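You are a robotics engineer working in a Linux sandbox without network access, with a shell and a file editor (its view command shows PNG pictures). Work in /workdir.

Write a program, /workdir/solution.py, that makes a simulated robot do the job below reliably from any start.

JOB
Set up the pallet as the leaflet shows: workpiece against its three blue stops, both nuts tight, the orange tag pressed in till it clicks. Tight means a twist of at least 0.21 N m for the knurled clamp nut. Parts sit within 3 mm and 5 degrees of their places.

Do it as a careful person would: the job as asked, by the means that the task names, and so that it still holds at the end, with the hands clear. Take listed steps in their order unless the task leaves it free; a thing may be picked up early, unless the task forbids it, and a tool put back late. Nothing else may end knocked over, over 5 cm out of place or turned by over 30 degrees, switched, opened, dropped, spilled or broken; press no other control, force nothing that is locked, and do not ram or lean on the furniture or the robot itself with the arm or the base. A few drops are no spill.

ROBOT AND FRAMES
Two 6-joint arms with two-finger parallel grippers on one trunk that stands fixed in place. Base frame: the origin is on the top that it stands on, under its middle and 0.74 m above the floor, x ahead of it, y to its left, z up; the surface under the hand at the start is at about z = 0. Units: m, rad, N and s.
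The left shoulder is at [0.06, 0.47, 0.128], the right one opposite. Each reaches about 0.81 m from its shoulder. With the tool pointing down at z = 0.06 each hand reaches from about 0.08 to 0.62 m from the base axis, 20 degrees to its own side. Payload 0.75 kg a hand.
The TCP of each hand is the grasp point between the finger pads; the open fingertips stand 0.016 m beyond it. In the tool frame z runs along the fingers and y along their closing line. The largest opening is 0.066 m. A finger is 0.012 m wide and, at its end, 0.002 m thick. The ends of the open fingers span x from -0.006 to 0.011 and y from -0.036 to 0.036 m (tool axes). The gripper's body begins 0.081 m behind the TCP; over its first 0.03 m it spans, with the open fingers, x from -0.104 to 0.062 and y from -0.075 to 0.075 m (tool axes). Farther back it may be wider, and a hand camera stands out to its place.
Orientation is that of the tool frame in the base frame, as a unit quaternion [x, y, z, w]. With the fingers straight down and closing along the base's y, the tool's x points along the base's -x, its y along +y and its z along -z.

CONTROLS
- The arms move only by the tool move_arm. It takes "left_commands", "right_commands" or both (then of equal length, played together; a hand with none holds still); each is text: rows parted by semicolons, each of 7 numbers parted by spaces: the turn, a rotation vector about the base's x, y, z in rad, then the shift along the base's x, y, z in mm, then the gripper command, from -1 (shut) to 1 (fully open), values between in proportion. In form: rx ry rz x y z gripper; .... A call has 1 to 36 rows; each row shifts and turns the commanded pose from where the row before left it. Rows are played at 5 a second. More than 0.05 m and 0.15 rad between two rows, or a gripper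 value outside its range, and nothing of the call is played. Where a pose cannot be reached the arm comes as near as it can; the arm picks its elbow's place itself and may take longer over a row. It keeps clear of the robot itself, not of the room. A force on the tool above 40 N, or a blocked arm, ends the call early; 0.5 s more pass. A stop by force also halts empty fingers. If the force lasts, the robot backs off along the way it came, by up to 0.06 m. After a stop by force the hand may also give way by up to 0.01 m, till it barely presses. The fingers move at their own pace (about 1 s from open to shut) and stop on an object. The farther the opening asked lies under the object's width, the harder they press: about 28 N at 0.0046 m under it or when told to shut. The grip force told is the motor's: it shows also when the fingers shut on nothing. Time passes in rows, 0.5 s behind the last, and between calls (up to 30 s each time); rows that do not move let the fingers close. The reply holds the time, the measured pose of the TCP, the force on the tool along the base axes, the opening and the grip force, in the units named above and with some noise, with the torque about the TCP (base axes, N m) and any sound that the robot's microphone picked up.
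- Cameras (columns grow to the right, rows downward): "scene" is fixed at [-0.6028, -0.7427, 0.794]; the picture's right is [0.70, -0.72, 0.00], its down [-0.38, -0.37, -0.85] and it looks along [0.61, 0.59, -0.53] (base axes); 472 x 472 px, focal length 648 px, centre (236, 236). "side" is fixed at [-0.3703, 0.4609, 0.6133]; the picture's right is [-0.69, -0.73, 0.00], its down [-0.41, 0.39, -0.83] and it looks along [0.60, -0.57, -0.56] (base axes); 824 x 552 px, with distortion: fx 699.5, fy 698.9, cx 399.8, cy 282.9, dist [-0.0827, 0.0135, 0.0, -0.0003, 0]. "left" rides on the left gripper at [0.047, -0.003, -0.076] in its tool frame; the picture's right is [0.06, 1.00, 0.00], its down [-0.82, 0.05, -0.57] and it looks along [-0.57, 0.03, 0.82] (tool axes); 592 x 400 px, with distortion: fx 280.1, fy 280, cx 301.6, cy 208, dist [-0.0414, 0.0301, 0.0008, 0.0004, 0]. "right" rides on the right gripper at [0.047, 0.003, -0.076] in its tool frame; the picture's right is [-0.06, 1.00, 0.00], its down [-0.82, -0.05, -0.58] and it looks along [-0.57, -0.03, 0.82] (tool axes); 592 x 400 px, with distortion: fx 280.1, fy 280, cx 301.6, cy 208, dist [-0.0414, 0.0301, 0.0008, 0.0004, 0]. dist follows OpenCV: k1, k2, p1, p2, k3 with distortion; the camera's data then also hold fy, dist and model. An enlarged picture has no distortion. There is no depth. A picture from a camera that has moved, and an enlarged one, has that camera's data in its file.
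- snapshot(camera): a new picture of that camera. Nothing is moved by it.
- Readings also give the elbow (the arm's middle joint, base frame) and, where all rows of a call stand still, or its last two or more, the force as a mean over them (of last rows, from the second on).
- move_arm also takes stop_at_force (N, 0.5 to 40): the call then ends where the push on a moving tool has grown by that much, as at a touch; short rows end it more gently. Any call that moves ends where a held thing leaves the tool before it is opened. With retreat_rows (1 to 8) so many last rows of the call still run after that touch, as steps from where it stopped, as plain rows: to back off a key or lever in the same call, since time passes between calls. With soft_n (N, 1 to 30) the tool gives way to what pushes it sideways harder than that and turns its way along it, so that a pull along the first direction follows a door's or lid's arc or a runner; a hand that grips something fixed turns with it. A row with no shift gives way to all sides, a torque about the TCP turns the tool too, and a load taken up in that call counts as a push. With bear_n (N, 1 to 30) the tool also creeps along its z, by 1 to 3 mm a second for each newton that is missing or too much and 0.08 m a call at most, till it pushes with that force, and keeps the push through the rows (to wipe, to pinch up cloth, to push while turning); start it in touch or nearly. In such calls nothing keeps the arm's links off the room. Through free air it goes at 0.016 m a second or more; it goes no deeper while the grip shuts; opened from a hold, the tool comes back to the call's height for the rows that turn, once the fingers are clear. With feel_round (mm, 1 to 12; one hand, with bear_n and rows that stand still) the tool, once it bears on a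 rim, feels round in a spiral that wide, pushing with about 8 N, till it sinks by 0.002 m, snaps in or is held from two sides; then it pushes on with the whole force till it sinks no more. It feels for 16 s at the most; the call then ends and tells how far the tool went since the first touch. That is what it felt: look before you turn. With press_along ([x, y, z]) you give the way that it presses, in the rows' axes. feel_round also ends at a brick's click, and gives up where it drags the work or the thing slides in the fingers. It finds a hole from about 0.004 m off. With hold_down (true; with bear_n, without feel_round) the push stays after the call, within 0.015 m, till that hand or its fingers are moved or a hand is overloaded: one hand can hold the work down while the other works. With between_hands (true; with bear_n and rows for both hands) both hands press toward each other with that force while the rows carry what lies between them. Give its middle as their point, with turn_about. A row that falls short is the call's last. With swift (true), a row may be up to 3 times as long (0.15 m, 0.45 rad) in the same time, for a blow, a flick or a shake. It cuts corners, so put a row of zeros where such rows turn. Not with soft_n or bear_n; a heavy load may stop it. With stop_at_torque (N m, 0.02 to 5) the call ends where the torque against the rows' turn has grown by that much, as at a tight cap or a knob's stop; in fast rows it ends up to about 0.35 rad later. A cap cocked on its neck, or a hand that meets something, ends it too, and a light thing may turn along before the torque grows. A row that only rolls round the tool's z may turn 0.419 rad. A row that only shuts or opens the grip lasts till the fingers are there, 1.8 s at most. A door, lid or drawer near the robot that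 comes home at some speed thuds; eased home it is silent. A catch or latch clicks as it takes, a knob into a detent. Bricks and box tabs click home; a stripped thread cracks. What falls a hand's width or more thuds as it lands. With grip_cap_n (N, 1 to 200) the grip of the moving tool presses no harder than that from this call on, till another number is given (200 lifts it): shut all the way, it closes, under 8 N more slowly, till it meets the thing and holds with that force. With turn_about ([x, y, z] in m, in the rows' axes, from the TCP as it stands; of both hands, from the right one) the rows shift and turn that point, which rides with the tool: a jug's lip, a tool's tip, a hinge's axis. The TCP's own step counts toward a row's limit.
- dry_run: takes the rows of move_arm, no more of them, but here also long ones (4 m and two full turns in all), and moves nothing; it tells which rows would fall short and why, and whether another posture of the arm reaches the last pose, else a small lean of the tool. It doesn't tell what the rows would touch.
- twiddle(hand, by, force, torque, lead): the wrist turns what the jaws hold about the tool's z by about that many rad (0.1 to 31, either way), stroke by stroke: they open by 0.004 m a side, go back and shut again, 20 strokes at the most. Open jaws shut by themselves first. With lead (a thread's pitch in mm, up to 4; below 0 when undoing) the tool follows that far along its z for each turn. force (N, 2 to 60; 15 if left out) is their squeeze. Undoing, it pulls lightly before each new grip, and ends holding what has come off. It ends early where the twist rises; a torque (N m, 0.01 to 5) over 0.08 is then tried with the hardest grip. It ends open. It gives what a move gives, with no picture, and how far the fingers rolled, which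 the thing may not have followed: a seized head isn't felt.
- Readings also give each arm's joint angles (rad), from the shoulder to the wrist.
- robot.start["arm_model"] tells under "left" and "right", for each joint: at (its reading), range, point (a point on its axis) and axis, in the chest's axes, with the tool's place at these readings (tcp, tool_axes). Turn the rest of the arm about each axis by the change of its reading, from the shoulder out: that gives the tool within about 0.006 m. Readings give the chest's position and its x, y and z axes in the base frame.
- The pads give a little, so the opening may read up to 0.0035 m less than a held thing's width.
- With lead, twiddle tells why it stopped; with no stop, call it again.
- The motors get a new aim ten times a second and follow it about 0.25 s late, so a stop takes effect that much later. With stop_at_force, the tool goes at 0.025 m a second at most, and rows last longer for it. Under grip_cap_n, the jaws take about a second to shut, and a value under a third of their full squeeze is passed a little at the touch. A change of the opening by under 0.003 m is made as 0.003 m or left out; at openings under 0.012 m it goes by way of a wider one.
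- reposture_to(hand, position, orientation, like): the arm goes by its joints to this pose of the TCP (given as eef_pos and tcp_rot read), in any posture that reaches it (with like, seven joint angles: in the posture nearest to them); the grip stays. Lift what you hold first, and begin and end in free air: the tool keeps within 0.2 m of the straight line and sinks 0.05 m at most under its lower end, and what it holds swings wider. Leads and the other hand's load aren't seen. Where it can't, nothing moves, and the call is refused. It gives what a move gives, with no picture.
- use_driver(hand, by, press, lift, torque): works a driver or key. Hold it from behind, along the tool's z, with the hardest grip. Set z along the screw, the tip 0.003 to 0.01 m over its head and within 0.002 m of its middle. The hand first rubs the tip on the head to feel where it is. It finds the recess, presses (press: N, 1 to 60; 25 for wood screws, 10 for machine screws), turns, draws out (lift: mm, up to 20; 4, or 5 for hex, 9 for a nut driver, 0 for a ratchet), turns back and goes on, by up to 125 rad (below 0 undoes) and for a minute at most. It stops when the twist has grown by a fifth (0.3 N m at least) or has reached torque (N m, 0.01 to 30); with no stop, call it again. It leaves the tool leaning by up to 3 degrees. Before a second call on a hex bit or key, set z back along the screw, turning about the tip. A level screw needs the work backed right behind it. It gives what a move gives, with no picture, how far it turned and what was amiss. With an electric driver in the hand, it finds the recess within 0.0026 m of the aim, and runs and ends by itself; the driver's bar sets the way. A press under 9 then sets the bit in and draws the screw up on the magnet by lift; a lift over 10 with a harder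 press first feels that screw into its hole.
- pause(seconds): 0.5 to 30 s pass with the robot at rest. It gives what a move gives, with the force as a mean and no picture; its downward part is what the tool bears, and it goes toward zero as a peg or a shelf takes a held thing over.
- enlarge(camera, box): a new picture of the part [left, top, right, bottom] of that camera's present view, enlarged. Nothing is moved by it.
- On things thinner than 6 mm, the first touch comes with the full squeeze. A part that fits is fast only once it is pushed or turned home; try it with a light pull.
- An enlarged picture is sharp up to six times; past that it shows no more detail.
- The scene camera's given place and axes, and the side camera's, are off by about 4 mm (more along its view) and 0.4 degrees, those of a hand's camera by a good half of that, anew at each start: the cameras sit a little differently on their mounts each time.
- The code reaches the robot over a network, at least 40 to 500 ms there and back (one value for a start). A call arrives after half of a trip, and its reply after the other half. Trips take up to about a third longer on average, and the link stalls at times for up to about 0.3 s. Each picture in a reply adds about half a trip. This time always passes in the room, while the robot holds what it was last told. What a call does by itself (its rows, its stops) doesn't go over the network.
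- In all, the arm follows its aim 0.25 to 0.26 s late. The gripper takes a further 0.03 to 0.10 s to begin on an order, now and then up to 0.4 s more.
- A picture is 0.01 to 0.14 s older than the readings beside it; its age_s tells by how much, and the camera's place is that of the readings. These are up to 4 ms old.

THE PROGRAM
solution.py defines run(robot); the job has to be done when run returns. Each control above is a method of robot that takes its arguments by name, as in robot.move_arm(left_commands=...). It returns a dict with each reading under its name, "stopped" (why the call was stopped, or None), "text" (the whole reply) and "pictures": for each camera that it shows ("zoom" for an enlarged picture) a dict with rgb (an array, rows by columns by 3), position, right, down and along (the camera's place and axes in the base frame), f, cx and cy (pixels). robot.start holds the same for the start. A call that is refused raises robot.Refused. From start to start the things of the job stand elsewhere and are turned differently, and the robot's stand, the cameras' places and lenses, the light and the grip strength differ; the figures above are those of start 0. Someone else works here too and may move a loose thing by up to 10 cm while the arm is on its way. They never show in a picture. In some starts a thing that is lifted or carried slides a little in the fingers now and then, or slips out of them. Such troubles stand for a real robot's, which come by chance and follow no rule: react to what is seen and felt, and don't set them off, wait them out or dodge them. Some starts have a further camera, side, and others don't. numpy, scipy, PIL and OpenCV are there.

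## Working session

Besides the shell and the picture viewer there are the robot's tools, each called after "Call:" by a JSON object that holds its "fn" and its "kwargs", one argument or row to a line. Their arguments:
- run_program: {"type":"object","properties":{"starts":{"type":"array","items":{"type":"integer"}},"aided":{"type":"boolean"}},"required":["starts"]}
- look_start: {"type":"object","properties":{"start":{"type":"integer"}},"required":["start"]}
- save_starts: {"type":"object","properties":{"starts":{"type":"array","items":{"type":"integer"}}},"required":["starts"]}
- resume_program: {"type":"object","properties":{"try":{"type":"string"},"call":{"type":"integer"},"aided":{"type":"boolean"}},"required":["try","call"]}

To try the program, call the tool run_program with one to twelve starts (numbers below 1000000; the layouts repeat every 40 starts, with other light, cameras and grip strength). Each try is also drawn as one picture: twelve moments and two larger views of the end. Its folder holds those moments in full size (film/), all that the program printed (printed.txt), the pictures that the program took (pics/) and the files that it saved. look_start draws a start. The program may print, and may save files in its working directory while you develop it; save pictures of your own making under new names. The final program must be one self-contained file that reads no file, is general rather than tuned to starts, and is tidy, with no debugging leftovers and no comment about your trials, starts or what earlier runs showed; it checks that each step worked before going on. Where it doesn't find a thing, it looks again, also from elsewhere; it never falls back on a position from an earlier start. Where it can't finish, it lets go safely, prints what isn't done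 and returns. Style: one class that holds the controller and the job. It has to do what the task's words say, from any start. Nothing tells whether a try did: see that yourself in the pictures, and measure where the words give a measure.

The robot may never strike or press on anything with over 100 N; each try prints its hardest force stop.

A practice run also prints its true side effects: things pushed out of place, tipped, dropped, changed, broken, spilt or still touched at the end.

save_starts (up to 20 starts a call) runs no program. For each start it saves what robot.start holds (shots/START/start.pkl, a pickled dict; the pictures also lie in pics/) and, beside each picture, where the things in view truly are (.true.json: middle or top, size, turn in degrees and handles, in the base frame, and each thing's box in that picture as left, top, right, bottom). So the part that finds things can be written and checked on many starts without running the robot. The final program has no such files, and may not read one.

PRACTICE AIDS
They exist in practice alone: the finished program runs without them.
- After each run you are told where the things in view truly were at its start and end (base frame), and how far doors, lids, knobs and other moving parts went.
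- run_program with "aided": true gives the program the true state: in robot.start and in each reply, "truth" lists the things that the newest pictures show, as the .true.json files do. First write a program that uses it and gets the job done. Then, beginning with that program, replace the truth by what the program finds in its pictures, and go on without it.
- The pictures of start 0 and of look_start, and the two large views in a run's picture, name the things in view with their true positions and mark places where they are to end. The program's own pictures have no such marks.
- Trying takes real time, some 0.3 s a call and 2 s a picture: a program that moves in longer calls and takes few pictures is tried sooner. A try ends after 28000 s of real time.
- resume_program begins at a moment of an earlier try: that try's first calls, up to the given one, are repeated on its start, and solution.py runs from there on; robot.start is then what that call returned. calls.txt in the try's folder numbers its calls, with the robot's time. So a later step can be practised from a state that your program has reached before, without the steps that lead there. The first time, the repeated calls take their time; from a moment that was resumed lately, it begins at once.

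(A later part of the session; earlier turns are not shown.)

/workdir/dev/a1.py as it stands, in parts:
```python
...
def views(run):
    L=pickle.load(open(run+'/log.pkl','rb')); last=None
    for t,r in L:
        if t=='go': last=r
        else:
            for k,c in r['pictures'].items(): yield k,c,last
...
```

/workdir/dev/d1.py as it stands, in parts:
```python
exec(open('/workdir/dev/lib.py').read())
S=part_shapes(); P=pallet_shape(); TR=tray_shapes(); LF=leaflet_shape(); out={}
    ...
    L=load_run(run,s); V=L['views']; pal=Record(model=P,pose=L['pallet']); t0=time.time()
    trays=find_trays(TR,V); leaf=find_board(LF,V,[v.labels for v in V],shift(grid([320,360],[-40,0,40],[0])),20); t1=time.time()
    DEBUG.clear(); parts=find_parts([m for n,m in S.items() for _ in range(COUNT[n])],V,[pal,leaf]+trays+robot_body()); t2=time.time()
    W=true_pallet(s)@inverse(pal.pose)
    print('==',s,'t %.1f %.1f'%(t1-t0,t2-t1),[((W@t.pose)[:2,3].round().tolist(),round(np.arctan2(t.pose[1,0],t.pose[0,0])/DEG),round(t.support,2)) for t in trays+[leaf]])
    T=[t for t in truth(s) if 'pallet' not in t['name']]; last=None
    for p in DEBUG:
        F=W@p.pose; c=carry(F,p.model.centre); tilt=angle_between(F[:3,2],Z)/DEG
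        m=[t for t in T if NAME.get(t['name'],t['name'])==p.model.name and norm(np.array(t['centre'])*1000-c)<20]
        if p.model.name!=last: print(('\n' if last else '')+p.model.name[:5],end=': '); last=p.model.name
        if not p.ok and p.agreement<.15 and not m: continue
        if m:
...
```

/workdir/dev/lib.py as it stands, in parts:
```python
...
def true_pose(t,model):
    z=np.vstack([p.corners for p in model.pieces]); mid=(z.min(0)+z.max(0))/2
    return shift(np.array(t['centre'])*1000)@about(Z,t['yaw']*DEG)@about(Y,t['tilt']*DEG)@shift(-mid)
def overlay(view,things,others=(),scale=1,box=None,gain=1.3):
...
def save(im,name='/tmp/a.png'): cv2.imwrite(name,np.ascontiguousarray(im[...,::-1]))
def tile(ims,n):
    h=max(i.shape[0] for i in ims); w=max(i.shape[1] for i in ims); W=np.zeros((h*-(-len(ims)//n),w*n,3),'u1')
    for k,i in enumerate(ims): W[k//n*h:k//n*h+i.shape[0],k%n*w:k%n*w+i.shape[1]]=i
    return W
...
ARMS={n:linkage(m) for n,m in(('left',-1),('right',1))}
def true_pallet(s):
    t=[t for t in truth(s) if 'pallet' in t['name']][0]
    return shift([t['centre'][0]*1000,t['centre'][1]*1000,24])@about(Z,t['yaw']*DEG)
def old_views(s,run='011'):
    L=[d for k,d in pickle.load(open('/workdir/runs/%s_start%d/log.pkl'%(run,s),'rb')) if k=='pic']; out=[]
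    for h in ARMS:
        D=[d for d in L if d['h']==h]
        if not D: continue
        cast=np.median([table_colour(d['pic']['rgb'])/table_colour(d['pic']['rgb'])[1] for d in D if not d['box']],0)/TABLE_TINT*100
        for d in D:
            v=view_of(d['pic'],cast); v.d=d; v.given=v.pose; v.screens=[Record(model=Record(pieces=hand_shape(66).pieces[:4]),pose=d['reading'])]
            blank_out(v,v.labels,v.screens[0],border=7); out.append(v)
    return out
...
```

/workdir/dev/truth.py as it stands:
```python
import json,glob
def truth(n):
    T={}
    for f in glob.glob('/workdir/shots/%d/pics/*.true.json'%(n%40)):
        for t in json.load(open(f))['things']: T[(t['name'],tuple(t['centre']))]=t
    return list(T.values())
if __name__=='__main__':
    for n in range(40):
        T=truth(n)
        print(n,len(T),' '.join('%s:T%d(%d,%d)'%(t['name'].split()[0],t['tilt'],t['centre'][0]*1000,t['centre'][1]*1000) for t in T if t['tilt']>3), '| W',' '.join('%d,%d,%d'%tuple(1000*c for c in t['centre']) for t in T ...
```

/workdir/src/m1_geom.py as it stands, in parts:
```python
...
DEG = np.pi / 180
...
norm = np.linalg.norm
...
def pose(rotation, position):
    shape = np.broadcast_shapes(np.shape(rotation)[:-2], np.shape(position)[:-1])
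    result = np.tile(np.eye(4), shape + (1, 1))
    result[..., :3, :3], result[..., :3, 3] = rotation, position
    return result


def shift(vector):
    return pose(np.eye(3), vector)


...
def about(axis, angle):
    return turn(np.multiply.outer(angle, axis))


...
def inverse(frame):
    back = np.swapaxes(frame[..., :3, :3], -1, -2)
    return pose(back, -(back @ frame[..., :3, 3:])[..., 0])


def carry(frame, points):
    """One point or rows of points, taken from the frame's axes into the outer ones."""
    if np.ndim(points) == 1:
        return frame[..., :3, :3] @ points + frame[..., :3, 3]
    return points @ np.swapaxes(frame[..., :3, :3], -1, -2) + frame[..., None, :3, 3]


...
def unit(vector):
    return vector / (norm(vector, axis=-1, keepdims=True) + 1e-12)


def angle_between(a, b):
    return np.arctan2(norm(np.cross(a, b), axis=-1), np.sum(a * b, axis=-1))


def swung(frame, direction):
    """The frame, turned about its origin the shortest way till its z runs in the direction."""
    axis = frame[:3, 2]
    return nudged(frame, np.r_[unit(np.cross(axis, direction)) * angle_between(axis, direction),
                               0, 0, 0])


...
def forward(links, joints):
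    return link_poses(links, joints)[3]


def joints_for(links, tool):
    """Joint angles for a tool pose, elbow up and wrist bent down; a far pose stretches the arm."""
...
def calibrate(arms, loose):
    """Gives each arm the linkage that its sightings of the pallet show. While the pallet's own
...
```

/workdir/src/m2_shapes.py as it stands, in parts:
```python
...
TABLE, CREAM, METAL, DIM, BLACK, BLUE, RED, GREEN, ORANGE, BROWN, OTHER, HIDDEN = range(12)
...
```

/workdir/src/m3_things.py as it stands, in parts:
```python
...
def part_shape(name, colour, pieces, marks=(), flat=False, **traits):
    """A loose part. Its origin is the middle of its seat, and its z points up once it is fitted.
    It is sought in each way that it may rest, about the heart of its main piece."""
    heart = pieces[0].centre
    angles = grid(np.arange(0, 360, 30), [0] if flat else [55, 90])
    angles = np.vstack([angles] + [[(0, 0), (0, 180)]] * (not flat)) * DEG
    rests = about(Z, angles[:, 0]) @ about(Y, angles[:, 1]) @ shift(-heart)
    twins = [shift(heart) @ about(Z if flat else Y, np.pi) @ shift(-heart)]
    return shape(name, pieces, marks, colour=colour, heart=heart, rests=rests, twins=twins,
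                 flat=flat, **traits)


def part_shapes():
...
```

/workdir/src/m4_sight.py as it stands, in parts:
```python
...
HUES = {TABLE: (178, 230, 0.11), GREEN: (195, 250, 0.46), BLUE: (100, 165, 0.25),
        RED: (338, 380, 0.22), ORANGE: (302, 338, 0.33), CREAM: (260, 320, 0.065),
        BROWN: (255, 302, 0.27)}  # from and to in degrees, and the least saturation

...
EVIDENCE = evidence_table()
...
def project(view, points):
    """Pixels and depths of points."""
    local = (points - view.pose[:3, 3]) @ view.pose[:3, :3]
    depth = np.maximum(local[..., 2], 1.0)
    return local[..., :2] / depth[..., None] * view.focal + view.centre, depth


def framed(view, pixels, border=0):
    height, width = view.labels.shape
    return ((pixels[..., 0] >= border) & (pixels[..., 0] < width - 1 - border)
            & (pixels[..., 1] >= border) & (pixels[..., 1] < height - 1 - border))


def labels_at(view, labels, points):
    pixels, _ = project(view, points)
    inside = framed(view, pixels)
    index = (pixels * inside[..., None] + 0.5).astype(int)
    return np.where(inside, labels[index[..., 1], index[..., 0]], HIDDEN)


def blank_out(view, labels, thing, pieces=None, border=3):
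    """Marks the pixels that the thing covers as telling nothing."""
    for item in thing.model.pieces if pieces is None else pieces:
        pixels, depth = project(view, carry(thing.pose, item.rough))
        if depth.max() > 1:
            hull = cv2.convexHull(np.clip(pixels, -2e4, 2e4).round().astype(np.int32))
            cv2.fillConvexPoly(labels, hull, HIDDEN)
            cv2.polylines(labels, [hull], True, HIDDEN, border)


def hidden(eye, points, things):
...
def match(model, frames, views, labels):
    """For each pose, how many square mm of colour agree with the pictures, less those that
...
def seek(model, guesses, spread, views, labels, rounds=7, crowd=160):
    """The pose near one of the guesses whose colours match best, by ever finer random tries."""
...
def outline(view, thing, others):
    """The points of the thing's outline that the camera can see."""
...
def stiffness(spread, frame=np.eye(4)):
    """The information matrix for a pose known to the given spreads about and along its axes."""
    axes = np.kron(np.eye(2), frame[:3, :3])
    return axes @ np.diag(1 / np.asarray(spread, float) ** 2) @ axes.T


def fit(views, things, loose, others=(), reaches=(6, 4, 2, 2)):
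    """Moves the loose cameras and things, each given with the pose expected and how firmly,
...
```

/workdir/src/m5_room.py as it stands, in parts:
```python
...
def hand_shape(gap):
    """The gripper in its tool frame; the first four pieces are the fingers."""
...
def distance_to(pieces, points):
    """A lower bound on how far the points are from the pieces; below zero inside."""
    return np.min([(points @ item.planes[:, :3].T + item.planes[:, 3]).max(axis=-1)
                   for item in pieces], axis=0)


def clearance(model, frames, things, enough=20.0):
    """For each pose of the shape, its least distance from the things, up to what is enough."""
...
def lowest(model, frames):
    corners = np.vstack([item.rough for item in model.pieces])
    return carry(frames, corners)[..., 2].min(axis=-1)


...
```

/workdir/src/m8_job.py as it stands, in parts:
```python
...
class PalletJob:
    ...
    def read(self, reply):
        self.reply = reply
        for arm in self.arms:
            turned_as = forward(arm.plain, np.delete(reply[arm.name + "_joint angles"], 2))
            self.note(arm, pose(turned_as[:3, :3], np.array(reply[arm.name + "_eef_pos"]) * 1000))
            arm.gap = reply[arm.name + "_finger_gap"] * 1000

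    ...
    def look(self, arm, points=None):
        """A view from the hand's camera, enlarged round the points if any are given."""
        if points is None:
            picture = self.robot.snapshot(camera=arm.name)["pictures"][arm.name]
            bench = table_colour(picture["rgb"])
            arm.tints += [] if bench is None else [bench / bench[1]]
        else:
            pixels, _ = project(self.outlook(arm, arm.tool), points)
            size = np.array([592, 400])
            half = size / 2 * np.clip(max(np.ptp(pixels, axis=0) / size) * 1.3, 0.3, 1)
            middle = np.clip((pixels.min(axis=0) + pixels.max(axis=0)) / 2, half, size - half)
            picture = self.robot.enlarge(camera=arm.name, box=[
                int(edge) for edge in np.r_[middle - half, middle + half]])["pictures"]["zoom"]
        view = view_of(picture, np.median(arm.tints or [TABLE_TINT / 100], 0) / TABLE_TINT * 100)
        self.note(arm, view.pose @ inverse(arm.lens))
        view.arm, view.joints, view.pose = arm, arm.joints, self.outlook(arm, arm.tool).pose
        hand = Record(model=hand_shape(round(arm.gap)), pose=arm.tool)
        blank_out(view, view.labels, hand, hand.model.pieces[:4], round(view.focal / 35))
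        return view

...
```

View /tmp/a.png

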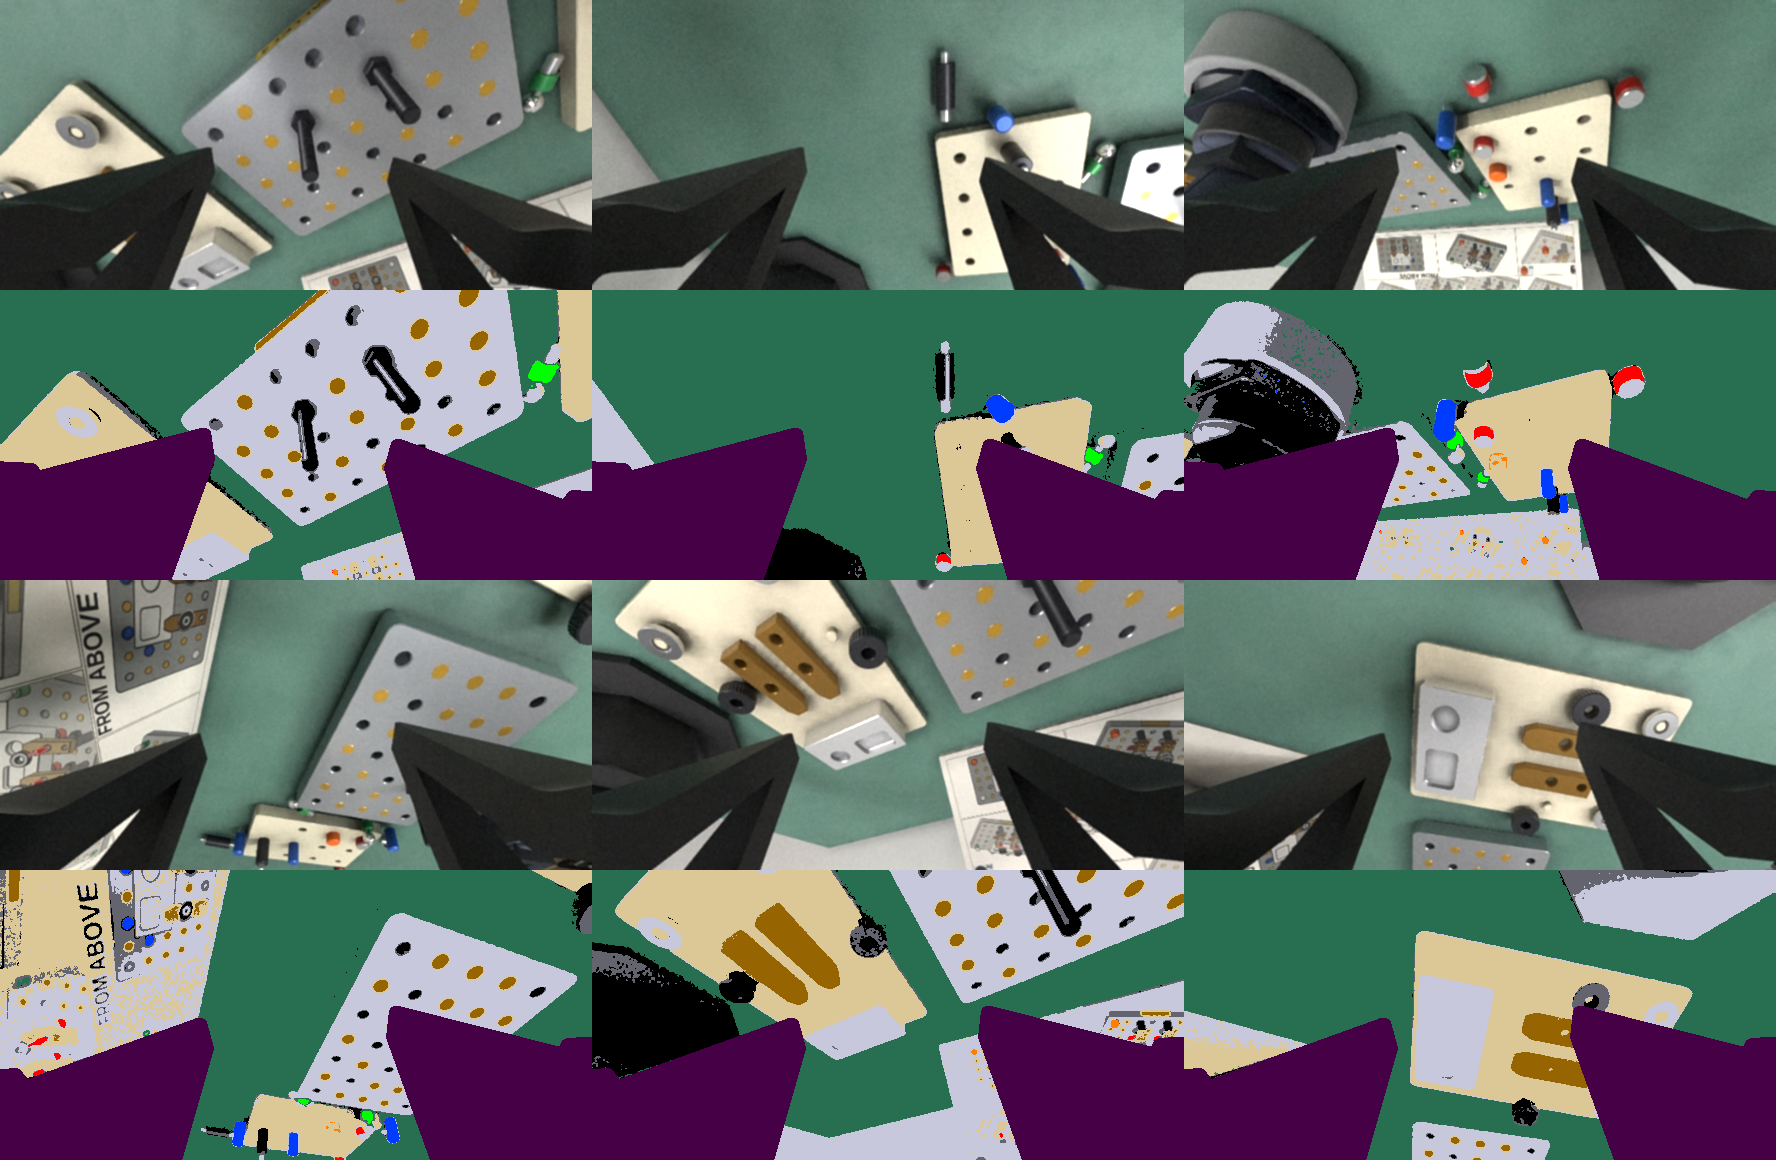

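```bash
cd /workdir && python3 - <<'E'
s=open('/workdir/src/m4_sight.py').read()
s=s.replace("""        RED: (338, 380, 0.22), ORANGE: (302, 338, 0.33), CREAM: (260, 320, 0.065),
""","""        RED: (338, 380, 0.22), CREAM: (260, 320, 0.065), ORANGE: (302, 338, 0.36),
""")
s=s.replace('''def blank_out(view, labels, thing, pieces=None, border=3):
    """Marks the pixels that the thing covers as telling nothing."""
    for item in thing.model.pieces if pieces is None else pieces:
        pixels, depth = project(view, carry(thing.pose, item.rough))
        if depth.max() > 1:
            hull = cv2.convexHull(np.clip(pixels, -2e4, 2e4).round().astype(np.int32))
            cv2.fillConvexPoly(labels, hull, HIDDEN)
            cv2.polylines(labels, [hull], True, HIDDEN, border)
''','''def covered(view, frame, pieces, margin):
    """The pixels that the pieces cover, and those within a margin, given as an angle."""
    mask = np.zeros(view.labels.shape, np.uint8)
    for item in pieces:
        pixels, depth = project(view, carry(frame, item.rough))
        if depth.max() > 1:
            hull = cv2.convexHull(np.clip(pixels, -2e4, 2e4).round().astype(np.int32))
            cv2.fillConvexPoly(mask, hull, 1)
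            cv2.polylines(mask, [hull], True, 1, round(2 * margin * view.focal))
    return mask > 0
''')
open('/workdir/src/m4_sight.py','w').write(s)
s=open('/workdir/src/m8_job.py').read()
s=s.replace('''        hand = Record(model=hand_shape(round(arm.gap)), pose=arm.tool)
        blank_out(view, view.labels, hand, hand.model.pieces[:4], round(view.focal / 35))
''','''        view.labels[covered(view, arm.tool, hand_shape(round(arm.gap)).pieces[:4], 0.012)] = HIDDEN
''')
open('/workdir/src/m8_job.py','w').write(s)
s=open('/workdir/dev/lib.py').read()
s=s.replace("about(Z,t['yaw']*DEG)@about(Y,t['tilt']*DEG)@shift(-mid)","about(Z,t['yaw']*DEG)@about(X,t['tilt']*DEG)@shift(-mid)")
open('/workdir/dev/lib.py','w').write(s)
E
cat > src/m6_find.py <<'E'


# ---------------------------------------------------------------- finding things

BENCH = np.array([[-120, -450], [450, 450]])
DEBUG = []


def heart(thing):
    return carry(thing.pose, thing.model.heart)


def colour_cloud(colour, views, labels, heights, things=()):
    """Points in free space that some view shows in this colour."""
    dice, points = np.random.default_rng(0), []
    for view, picture in zip(views, labels):
        pixels = np.argwhere(picture == colour)[:, ::-1]
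        pixels = pixels[dice.permutation(len(pixels))[:2500]]
        rays = np.c_[(pixels - view.centre) / view.focal, np.ones(len(pixels))] @ view.pose[:3, :3].T
        depth = (dice.uniform(*heights, len(rays)) - view.pose[2, 3]) / np.minimum(rays[:, 2], -1e-3)
        points.append((view.pose[:3, 3] + rays * depth[:, None])[depth < 450])
    points = np.vstack(points)
    points = points[np.all((points[:, :2] > BENCH[0]) & (points[:, :2] < BENCH[1]), axis=1)]
    for thing in things:
        points = points[distance_to(thing.model.pieces, carry(inverse(thing.pose), points)) > 3]
    return points


def votes_for(colour, points, views, labels):
    return sum(EVIDENCE[colour, labels_at(view, picture, points)]
               for view, picture in zip(views, labels))


def views_on(point, views, things, count=7):
    """The numbers of the views that show the point largest."""
    sizes = [view.focal / norm(point - view.pose[:3, 3])
             * (labels_at(view, view.labels, point) != HIDDEN) for view in views]
    return [k for k in np.argsort(sizes)[::-1]
            if sizes[k] > 0.55 and not hidden(views[k].pose[:3, 3], point[None], things)[0]][:count]


def find_board(model, views, guesses, reach):
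    """A tray or the easel, level and near one of the guesses."""
    board = Record(model=model, pose=seek(model, guesses, np.array([0, 0, 0.2, reach, reach, 0]),
                                          views, [view.labels for view in views], 10, 100))
    fit(views, [board], [(board, board.pose, stiffness([1e-4, 1e-4, 0.02, 3, 3, 0.01]))])
    return board


def find_tray(model, side, views):
    labels = [view.labels for view in views]
    points = colour_cloud(CREAM, views, labels, [model.height] * 2)
    points = points[(points[:, 1] * side > 60) & (points[:, 0] < 350)]
    points = points[votes_for(CREAM, points, views, labels) >= 2]
    if len(points) < 100:
        return None
    middle = np.percentile(points, [10, 90], axis=0).mean(axis=0)
    return find_board(model, views, shift(middle) @ about(Z, np.arange(0, 180, 20) * DEG), 15)


def unexplained(view, things):
    """The view's labels, with the bare metal and paper of the things shown as mere background
    and all else of them as hidden."""
    labels = view.labels.copy()
    for thing in things:
        pieces = thing.model.pieces
        if thing.model.name in ("pallet", "leaflet"):
            labels[covered(view, thing.pose, pieces[:1], 0.006) & (view.labels == METAL)] = TABLE
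            pieces = pieces[1:]
        if not thing.model.name.endswith("tray"):
            labels[covered(view, thing.pose, pieces, 0.006)] = HIDDEN
    return labels


def settled(frame):
    """A pose that is nearly upright or upside down, made exactly so, and how far to trust it."""
    if abs(frame[2, 2]) > np.cos(14 * DEG):
        return swung(frame, Z * np.sign(frame[2, 2])), [2e-3, 2e-3, 0.1, 2, 2, 2]
    return frame, [0.1, 0.1, 0.1, 2, 2, 2]


def examine(model, guesses, spread, views, labels, others):
    """The part that fits the views best near the guesses, told apart from its reverse."""
    first, found = seek(model, guesses, np.array(spread), views, labels), []
    for guess in (first, first @ model.reverse):
        frame, doubt = settled(seek(model, guess, np.array(spread) / 3, views, labels, 4, 100))
        part = Record(model=model, pose=frame)
        fit(views, [part], [(part, frame, stiffness(doubt))], others, (5, 3, 2))
        (part.score,), (seen,) = match(model, part.pose[None], views, labels)
        part.agreement = part.score / (seen + 40)
        found.append(part)
    return max(found, key=lambda part: part.support + part.agreement)


def find_parts(models, views, known):
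    """Loose parts of the given shapes, each of which is listed as often as it is missing."""
    labels, parts = [unexplained(view, known) for view in views], []
    for colour in (BROWN, BLUE, RED, GREEN, ORANGE, BLACK, METAL):
        missing = [model for model in models if model.colour == colour]
        points = colour_cloud(colour, views, labels, (2, 50), known) if missing else []
        for _ in range(len(missing) + 6):
            if not missing or not len(points):
                break
            votes = votes_for(colour, points, views, labels)
            near = norm(points - points[votes.argmax()], axis=1) < 14
            if votes.max() < 1.5:
                break
            place, points = points[near & (votes > 0.7 * votes.max())].mean(axis=0), points[~near]
            index, found = views_on(place, views, known), []
            for model in {model.name: model for model in missing if len(index) > 1}.values():
                part = examine(model, shift(place) @ model.rests, [0.2] * 3 + [model.radius / 5] * 3,
                               [views[k] for k in index], [labels[k] for k in index], known + parts)
                DEBUG.append(part)
                part.ok = False
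                if part.agreement > 0.2 and part.support > 0.5 and min(
                        lowest(model, part.pose), clearance(model, part.pose, [
                            thing for thing in known + parts if thing.model.name != "pin tray"])) > -5:
                    found.append(part)
            if found:
                parts.append(max(found, key=lambda part: part.score * part.support))
                parts[-1].ok = True
                missing.remove(parts[-1].model)
                for view, picture in zip(views, labels):
                    picture[covered(view, parts[-1].pose, parts[-1].model.pieces, 0.006)] = HIDDEN
    return parts
E
python3 - <<'E'
s=open('/workdir/src/m3_things.py').read()
s=s.replace("twins = [shift(heart) @ about(Z if flat else Y, np.pi) @ shift(-heart)]","reverse = shift(heart) @ about(Z if flat else Y, np.pi) @ shift(-heart)").replace("twins=twins","reverse=reverse")
open('/workdir/src/m3_things.py','w').write(s)
s=open('/workdir/src/m6_find.py').read()
s=s.replace("                missing.remove(parts[-1].model)\n","                del missing[[model.name for model in missing].index(parts[-1].model.name)]\n")
open('/workdir/src/m6_find.py','w').write(s)
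s=open('/workdir/dev/d1.py').read()
s=s.replace("trays=find_trays(TR,V); leaf=find_board(LF,V,[v.labels for v in V],shift","trays=[find_tray(m,k,V) for m,k in zip(TR,(1,-1))]; leaf=find_board(LF,V,shift").replace("round(t.support,2))","round(float(t.support),2))").replace("for p in DEBUG:","for p in sorted(DEBUG,key=lambda p:p.model.name):").replace("if not p.ok and p.agreement<.15 and not m: continue","if not p.ok and p.agreement<.15: continue").replace("('\\n' if last else '')+","'  '+")
open('/workdir/dev/d1.py','w').write(s)
E
export OMP_NUM_THREADS=1 OPENBLAS_NUM_THREADS=1; (python3 dev/d1.py 014 2 3 5 8 > /tmp/o1 &  python3 dev/d1.py 014 18 23 29 > /tmp/o2; wait); cat /tmp/o1 /tmp/o2
```

```text
== 2 t 3.5 10.1 [([173.0, 175.0], 0, 0.38), ([192.0, -260.0], 173, 0.52), ([356.0, -69.0], 2, 0.21)]
  datum: xe2.1/0 a0.15 s0.72 |   heel : x(166,-207,25)T132 a0.55 s0.23 | x(165,-205,24)T151 a0.45 s0.20 | x(168,-208,20)T106 a0.46 s0.21 | x(168,-207,21)T128 a0.50 s0.22 | e1.5/0 a0.26 s0.80 | x(160,-310,20)T89 a0.33 s0.29 | x(165,-207,24)T126 a0.55 s0.23 | e2.3/177 a0.43 s0.74 |   nut: x(166,-201,20)T23 a0.62 s0.47 | x(167,-203,23)T85 a0.64 s0.44 | x(167,-197,24)T95 a0.65 s0.43 | x(170,-203,23)T91 a0.64 s0.43 | x(246,176,38)T87 a0.29 s0.21 | (154,-308,20)T2 a0.62 s0.74 | x(166,-198,24)T104 a0.70 s0.44 | x(316,223,5)T85 a0.21 s0.32 | x(169,-204,16)T110 a0.56 s0.25 | x(170,-203,22)T77 a0.62 s0.46 |   rest : e0.7/0 a0.54 s0.77 | e0.8/0 a0.54 s0.76 | e0.6/0 a0.40 s0.72 |   stop : e1.1/179 a0.82 s0.83 | e1.2/0 a0.50 s0.86 | e1.7/0 a0.43 s0.90 |   strap: e1.8/0 a0.91 s0.85 | e1.7/0 a0.93 s0.75 |   tag: (151,129,20)T1 a0.65 s0.89 |   washe: x(253,-237,38)T153 a0.98 s0.28 | e0.4/0 a0.78 s0.78 | e0.8/0 a0.69 s0.75 |   workp: e1.7/0 a0.98 s0.86 | 
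== 3 t 4.1 7.3 [([174.0, 174.0], 0, 0.41), ([182.0, -271.0], 173, 0.49), ([370.0, -16.0], 3, 0.16)]
  datum: e1.5/0 a0.28 s0.80 | xe0.7/0 a0.16 s0.50 | e1.1/0 a0.22 s0.69 |   heel : x(154,-191,19)T59 a0.40 s0.21 | e2.2/179 a0.32 s0.61 | e1.1/0 a0.38 s0.92 |   nut: (150,-191,20)T5 a0.65 s0.66 | x(280,136,25)T68 a0.38 s0.22 | x(244,176,36)T109 a0.43 s0.21 | (144,-319,21)T3 a0.69 s0.73 |   rest : e0.5/0 a0.56 s0.75 | e1.1/0 a0.59 s0.88 | e0.8/0 a0.61 s0.86 |   stop : e0.3/39 a0.83 s0.70 | e0.7/0 a0.68 s0.78 | e1.2/0 a0.67 s0.85 |   strap: e1.7/0 a0.85 s0.74 | e1.8/0 a0.88 s0.84 |   tag: (151,128,20)T0 a0.74 s0.88 |   washe: x(255,-263,22)T21 a0.97 s0.14 | e0.2/0 a0.79 s0.71 | e1.1/17 a0.80 s0.65 |   workp: e1.3/0 a0.98 s0.78 | 
== 5 t 3.9 12.2 [([174.0, 175.0], 0, 0.4), ([113.0, -262.0], -3, 0.47), ([335.0, 2.0], -3, 0.08)]
  datum: e1.8/176 a0.33 s0.54 | xe1.1/0 a0.20 s0.54 |   heel : e1.4/0 a0.47 s0.75 | x(109,-189,17)T56 a0.28 s0.27 | x(111,-187,18)T22 a0.26 s0.22 | e2.2/0 a0.50 s0.76 |   nut: x(246,173,37)T91 a0.40 s0.18 | x(106,-187,26)T150 a0.47 s0.47 | x(107,-190,22)T74 a0.56 s0.48 | x(314,226,1)T70 a0.29 s0.29 | x(102,-189,22)T63 a0.53 s0.38 | (105,-188,20)T2 a0.38 s0.77 | (81,-315,21)T1 a0.49 s0.72 |   rest : e1.2/177 a0.56 s0.72 | e1.9/0 a0.46 s0.74 | e1.0/0 a0.48 s0.79 |   stop : e1.1/0 a0.40 s0.70 | e2.0/0 a0.52 s0.94 | e1.0/0 a0.63 s0.79 |   strap: e1.3/0 a0.90 s0.85 |   tag: (151,128,20)T0 a0.67 s0.80 |   washe: x(199,-228,37)T156 a0.97 s0.34 | e0.5/0 a0.63 s0.71 | e1.7/0 a0.78 s0.60 |   workp: e1.1/0 a0.94 s0.84 | 
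== 8 t 4.0 6.7 [([174.0, 175.0], 0, 0.4), ([195.0, -262.0], -7, 0.44), ([358.0, 31.0], -6, 0.29)]
  datum: e2.4/0 a0.20 s0.77 | e2.7/0 a0.29 s0.77 |   heel : x(171,-201,24)T163 a0.41 s0.24 | xe0.8/0 a0.19 s0.85 | e2.0/179 a0.24 s0.72 | x(163,-307,18)T85 a0.51 s0.30 | xe1.9/179 a0.19 s0.74 | e1.1/0 a0.29 s0.88 |   nut: (170,-204,21)T0 a0.55 s0.69 | x(247,175,33)T96 a0.18 s0.25 | x(247,176,34)T90 a0.25 s0.23 | (159,-312,20)T0 a0.61 s0.75 |   rest : e0.6/1 a0.32 s0.78 | e0.8/0 a0.51 s0.87 | e1.7/0 a0.63 s0.79 |   stop : e0.8/0 a0.61 s0.87 | e0.7/0 a0.49 s0.94 | e1.3/0 a0.30 s0.79 |   strap: e1.3/0 a0.86 s0.77 | e1.7/0 a0.88 s0.85 |   tag: (160,100,15)T85 a0.72 s0.53 |   washe: x(267,-253,26)T17 a0.98 s0.14 | e0.3/0 a0.85 s0.78 | e0.4/0 a0.75 s0.63 |   workp: e1.1/0 a0.98 s0.79 | 
== 18 t 4.6 9.4 [([173.0, 175.0], 0, 0.41), ([199.0, -261.0], 176, 0.47), ([365.0, -67.0], 2, 0.18)]
  datum: e1.0/0 a0.37 s0.60 |   heel : x(199,-171,10)T49 a0.35 s0.26 | x(201,-172,9)T47 a0.34 s0.28 | x(199,-167,15)T64 a0.19 s0.24 | x(199,-171,9)T49 a0.32 s0.24 | e1.6/0 a0.36 s0.79 | x(165,-305,19)T84 a0.59 s0.25 | x(167,-303,21)T89 a0.60 s0.23 | e0.9/179 a0.30 s0.76 |   nut: x(196,-168,14)T103 a0.48 s0.39 | x(197,-168,14)T42 a0.48 s0.35 | x(195,-165,15)T165 a0.30 s0.39 | x(195,-171,12)T98 a0.38 s0.35 | x(246,220,32)T80 a0.26 s0.31 | x(165,-308,23)T87 a0.65 s0.44 | (165,-311,20)T0 a0.60 s0.74 | x(244,177,35)T114 a0.35 s0.20 | x(195,-168,14)T98 a0.36 s0.47 |   rest : e0.5/0 a0.55 s0.88 | e0.5/7 a0.24 s0.66 | e0.5/0 a0.60 s0.76 |   stop : e0.9/0 a0.91 s0.78 | e1.4/0 a0.50 s0.87 | e2.0/0 a0.76 s0.81 |   strap: e1.7/0 a0.89 s0.78 | e1.8/0 a0.83 s0.81 |   tag: (151,128,20)T0 a0.65 s0.93 |   washe: x(260,-260,28)T164 a0.97 s0.44 | e0.2/0 a0.75 s0.76 | e0.8/0 a0.75 s0.71 |   workp: e1.7/0 a0.97 s0.74 |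 
== 23 t 4.2 7.3 [([175.0, 175.0], 0, 0.4), ([140.0, -268.0], 172, 0.46), ([355.0, -122.0], -4, 0.13)]
  datum: e2.4/2 a0.25 s0.63 |   heel : e1.2/0 a0.43 s0.58 | x(110,-178,8)T47 a0.30 s0.25 | e1.5/0 a0.36 s0.83 |   nut: x(211,97,26)T96 a0.41 s0.22 | x(110,-175,11)T102 a0.63 s0.34 | x(243,218,36)T96 a0.33 s0.26 | (107,-173,8)T1 a0.45 s0.73 | (103,-317,20)T0 a0.60 s0.73 |   rest : e1.2/0 a0.38 s0.71 | e1.4/0 a0.64 s0.83 | e1.4/0 a0.55 s0.69 |   stop : e1.3/0 a0.51 s0.83 | e1.3/0 a0.46 s0.86 | e1.1/0 a0.50 s0.84 |   strap: e1.4/0 a0.93 s0.75 | e1.7/0 a0.88 s0.83 |   tag: (150,128,20)T0 a0.68 s0.84 |   washe: x(208,-239,33)T15 a0.97 s0.18 | e1.0/0 a0.84 s0.67 | e0.6/0 a0.73 s0.68 |   workp: e1.2/0 a0.97 s0.77 | 
== 29 t 3.5 11.2 [([197.0, 181.0], 2, 0.42), ([186.0, -288.0], -7, 0.46), ([339.0, -29.0], 1, 0.14)]
  datum: xe2.2/0 a0.19 s0.67 |   heel : e1.1/0 a0.32 s0.85 | x(167,-229,19)T53 a0.33 s0.23 | x(189,-308,16)T51 a0.19 s0.20 | x(194,-315,18)T65 a0.29 s0.28 | x(191,-307,18)T85 a0.25 s0.24 | e1.4/0 a0.30 s0.84 |   nut: x(267,183,39)T90 a0.30 s0.32 | (161,-230,20)T0 a0.60 s0.79 | x(189,-309,23)T81 a0.62 s0.41 | x(190,-309,23)T73 a0.62 s0.38 | x(190,-309,23)T68 a0.62 s0.38 | x(270,233,39)T79 a0.16 s0.33 | x(188,-309,23)T79 a0.57 s0.43 | x(189,-310,26)T140 a0.62 s0.42 |   rest : e1.0/3 a0.23 s0.74 | e0.7/0 a0.57 s0.78 | e1.0/3 a0.53 s0.83 |   stop : e1.3/0 a0.77 s0.82 | e1.0/0 a0.48 s0.92 | e1.0/0 a0.48 s0.84 |   strap: e1.8/0 a0.93 s0.80 | e1.4/0 a0.85 s0.86 |   tag: (177,134,20)T0 a0.61 s0.92 |   washe: x(273,-257,30)T32 a0.97 s0.29 | e0.6/0 a0.79 s0.72 | e0.8/0 a0.72 s0.77 |   workp: e1.4/0 a0.95 s0.74 | 
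```

```bash
cd /workdir && python3 - <<'E'
s=open('/workdir/dev/lib.py').read()
s=s.replace("v.screens=[Record(model=Record(pieces=hand_shape(66).pieces[:4]),pose=d['reading'])]\n            blank_out(v,v.labels,v.screens[0],border=7); out.append(v)","v.labels[covered(v,d['reading'],hand_shape(66).pieces[:4],.015)]=HIDDEN; out.append(v)")
s+='''
def cal_views(s):
    D=[d for d in pickle.load(open('/workdir/dev/cal.pkl','rb')) if d['s']==s]; arms={}
    for h in ARMS:
        g=[d for d in D if d['h']==h]; lens=inverse(g[0]['reading'])@g[0]['given']
        arms[h]=Record(links=ARMS[h],lens=lens,sightings=[(joints_for(ARMS[h],d['given']@inverse(lens)),d['cam'],np.linalg.cholesky(np.linalg.inv(3*np.linalg.inv(d['I'])+np.diag([.0005**2]*3+[.3**2]*3))).T) for d in g])
    calibrate(list(arms.values()),False); V=old_views(s)
    for v in V:
        a=arms[v.d['h']]; v.pose=forward(a.links,joints_for(ARMS[v.d['h']],v.given@inverse(a.lens)))@a.links.mount@a.lens
    return V
def crop(v,part,others=(),size=260,mm=60,draw=True):
    c,d=project(v,carry(part.pose,part.model.centre)); k=size/(mm*v.focal/d)
    M=np.array([[k,0,size/2-k*c[0]],[0,k,size/2-k*c[1]]]); im=np.clip(cv2.warpAffine(v.rgb,M,(size,size),flags=cv2.INTER_CUBIC)*1.4,0,255).astype('u1')
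    if draw:
        for p in (outline(v,part,[part]+list(others)).pixels*k+M[:,2]).round().astype(int):
            if 0<=p[0]<size and 0<=p[1]<size: im[p[1],p[0]]=(255,0,255)
    return im
'''
open('/workdir/dev/lib.py','w').write(s)
E
rm -f /tmp/a.png; python3 - <<'E'
exec(open('/workdir/dev/lib.py').read())
S=part_shapes(); rows={}
for s in (5,8,23):
    V=cal_views(s); F=pickle.load(open('/tmp/found_%d.pkl'%s,'rb')); W=true_pallet(s)@inverse(F[0][1])
    for n,f in F:
        if n in ('nut','datum ball','heel post','washer'):
            p=Record(model=S[n],pose=W@f); c=carry(p.pose,p.model.centre)
            for v in V:
                px,d=project(v,c)
                if v.d['box'] and framed(v,px,70) and labels_at(v,v.labels,c)!=HIDDEN:
                    q=Record(model=p.model,pose=p.pose); ray=swung(np.eye(4),unit(c-v.pose[:3,3]))
                    I=stiffness([.01]*3+[3,3,.3],ray); fit([v],[q],[(q,q.pose,I)],reaches=(10,6,4))
                    rows.setdefault(n,[]).append((angle_between(unit(v.pose[:3,3]-c),p.pose[:3,2]),crop(v,q,size=300,mm=42 if n in('nut','washer') else 64)))
ims=[]
for n,r in rows.items():
    r.sort(key=lambda x:-x[0]); print(n,[round(a/DEG) for a,_ in r]); k=6 if n!='washer' else 0
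    ims+=([i for _,i in r]+[np.zeros((300,300,3),'u1')]*6)[:k]
save(tile(ims,6))
E
```

```text
datum ball [104, 57, 42, 34, 34]
heel post [47]
nut [46, 43, 43, 42, 32, 28, 27]
washer [44, 37, 35, 35]
```

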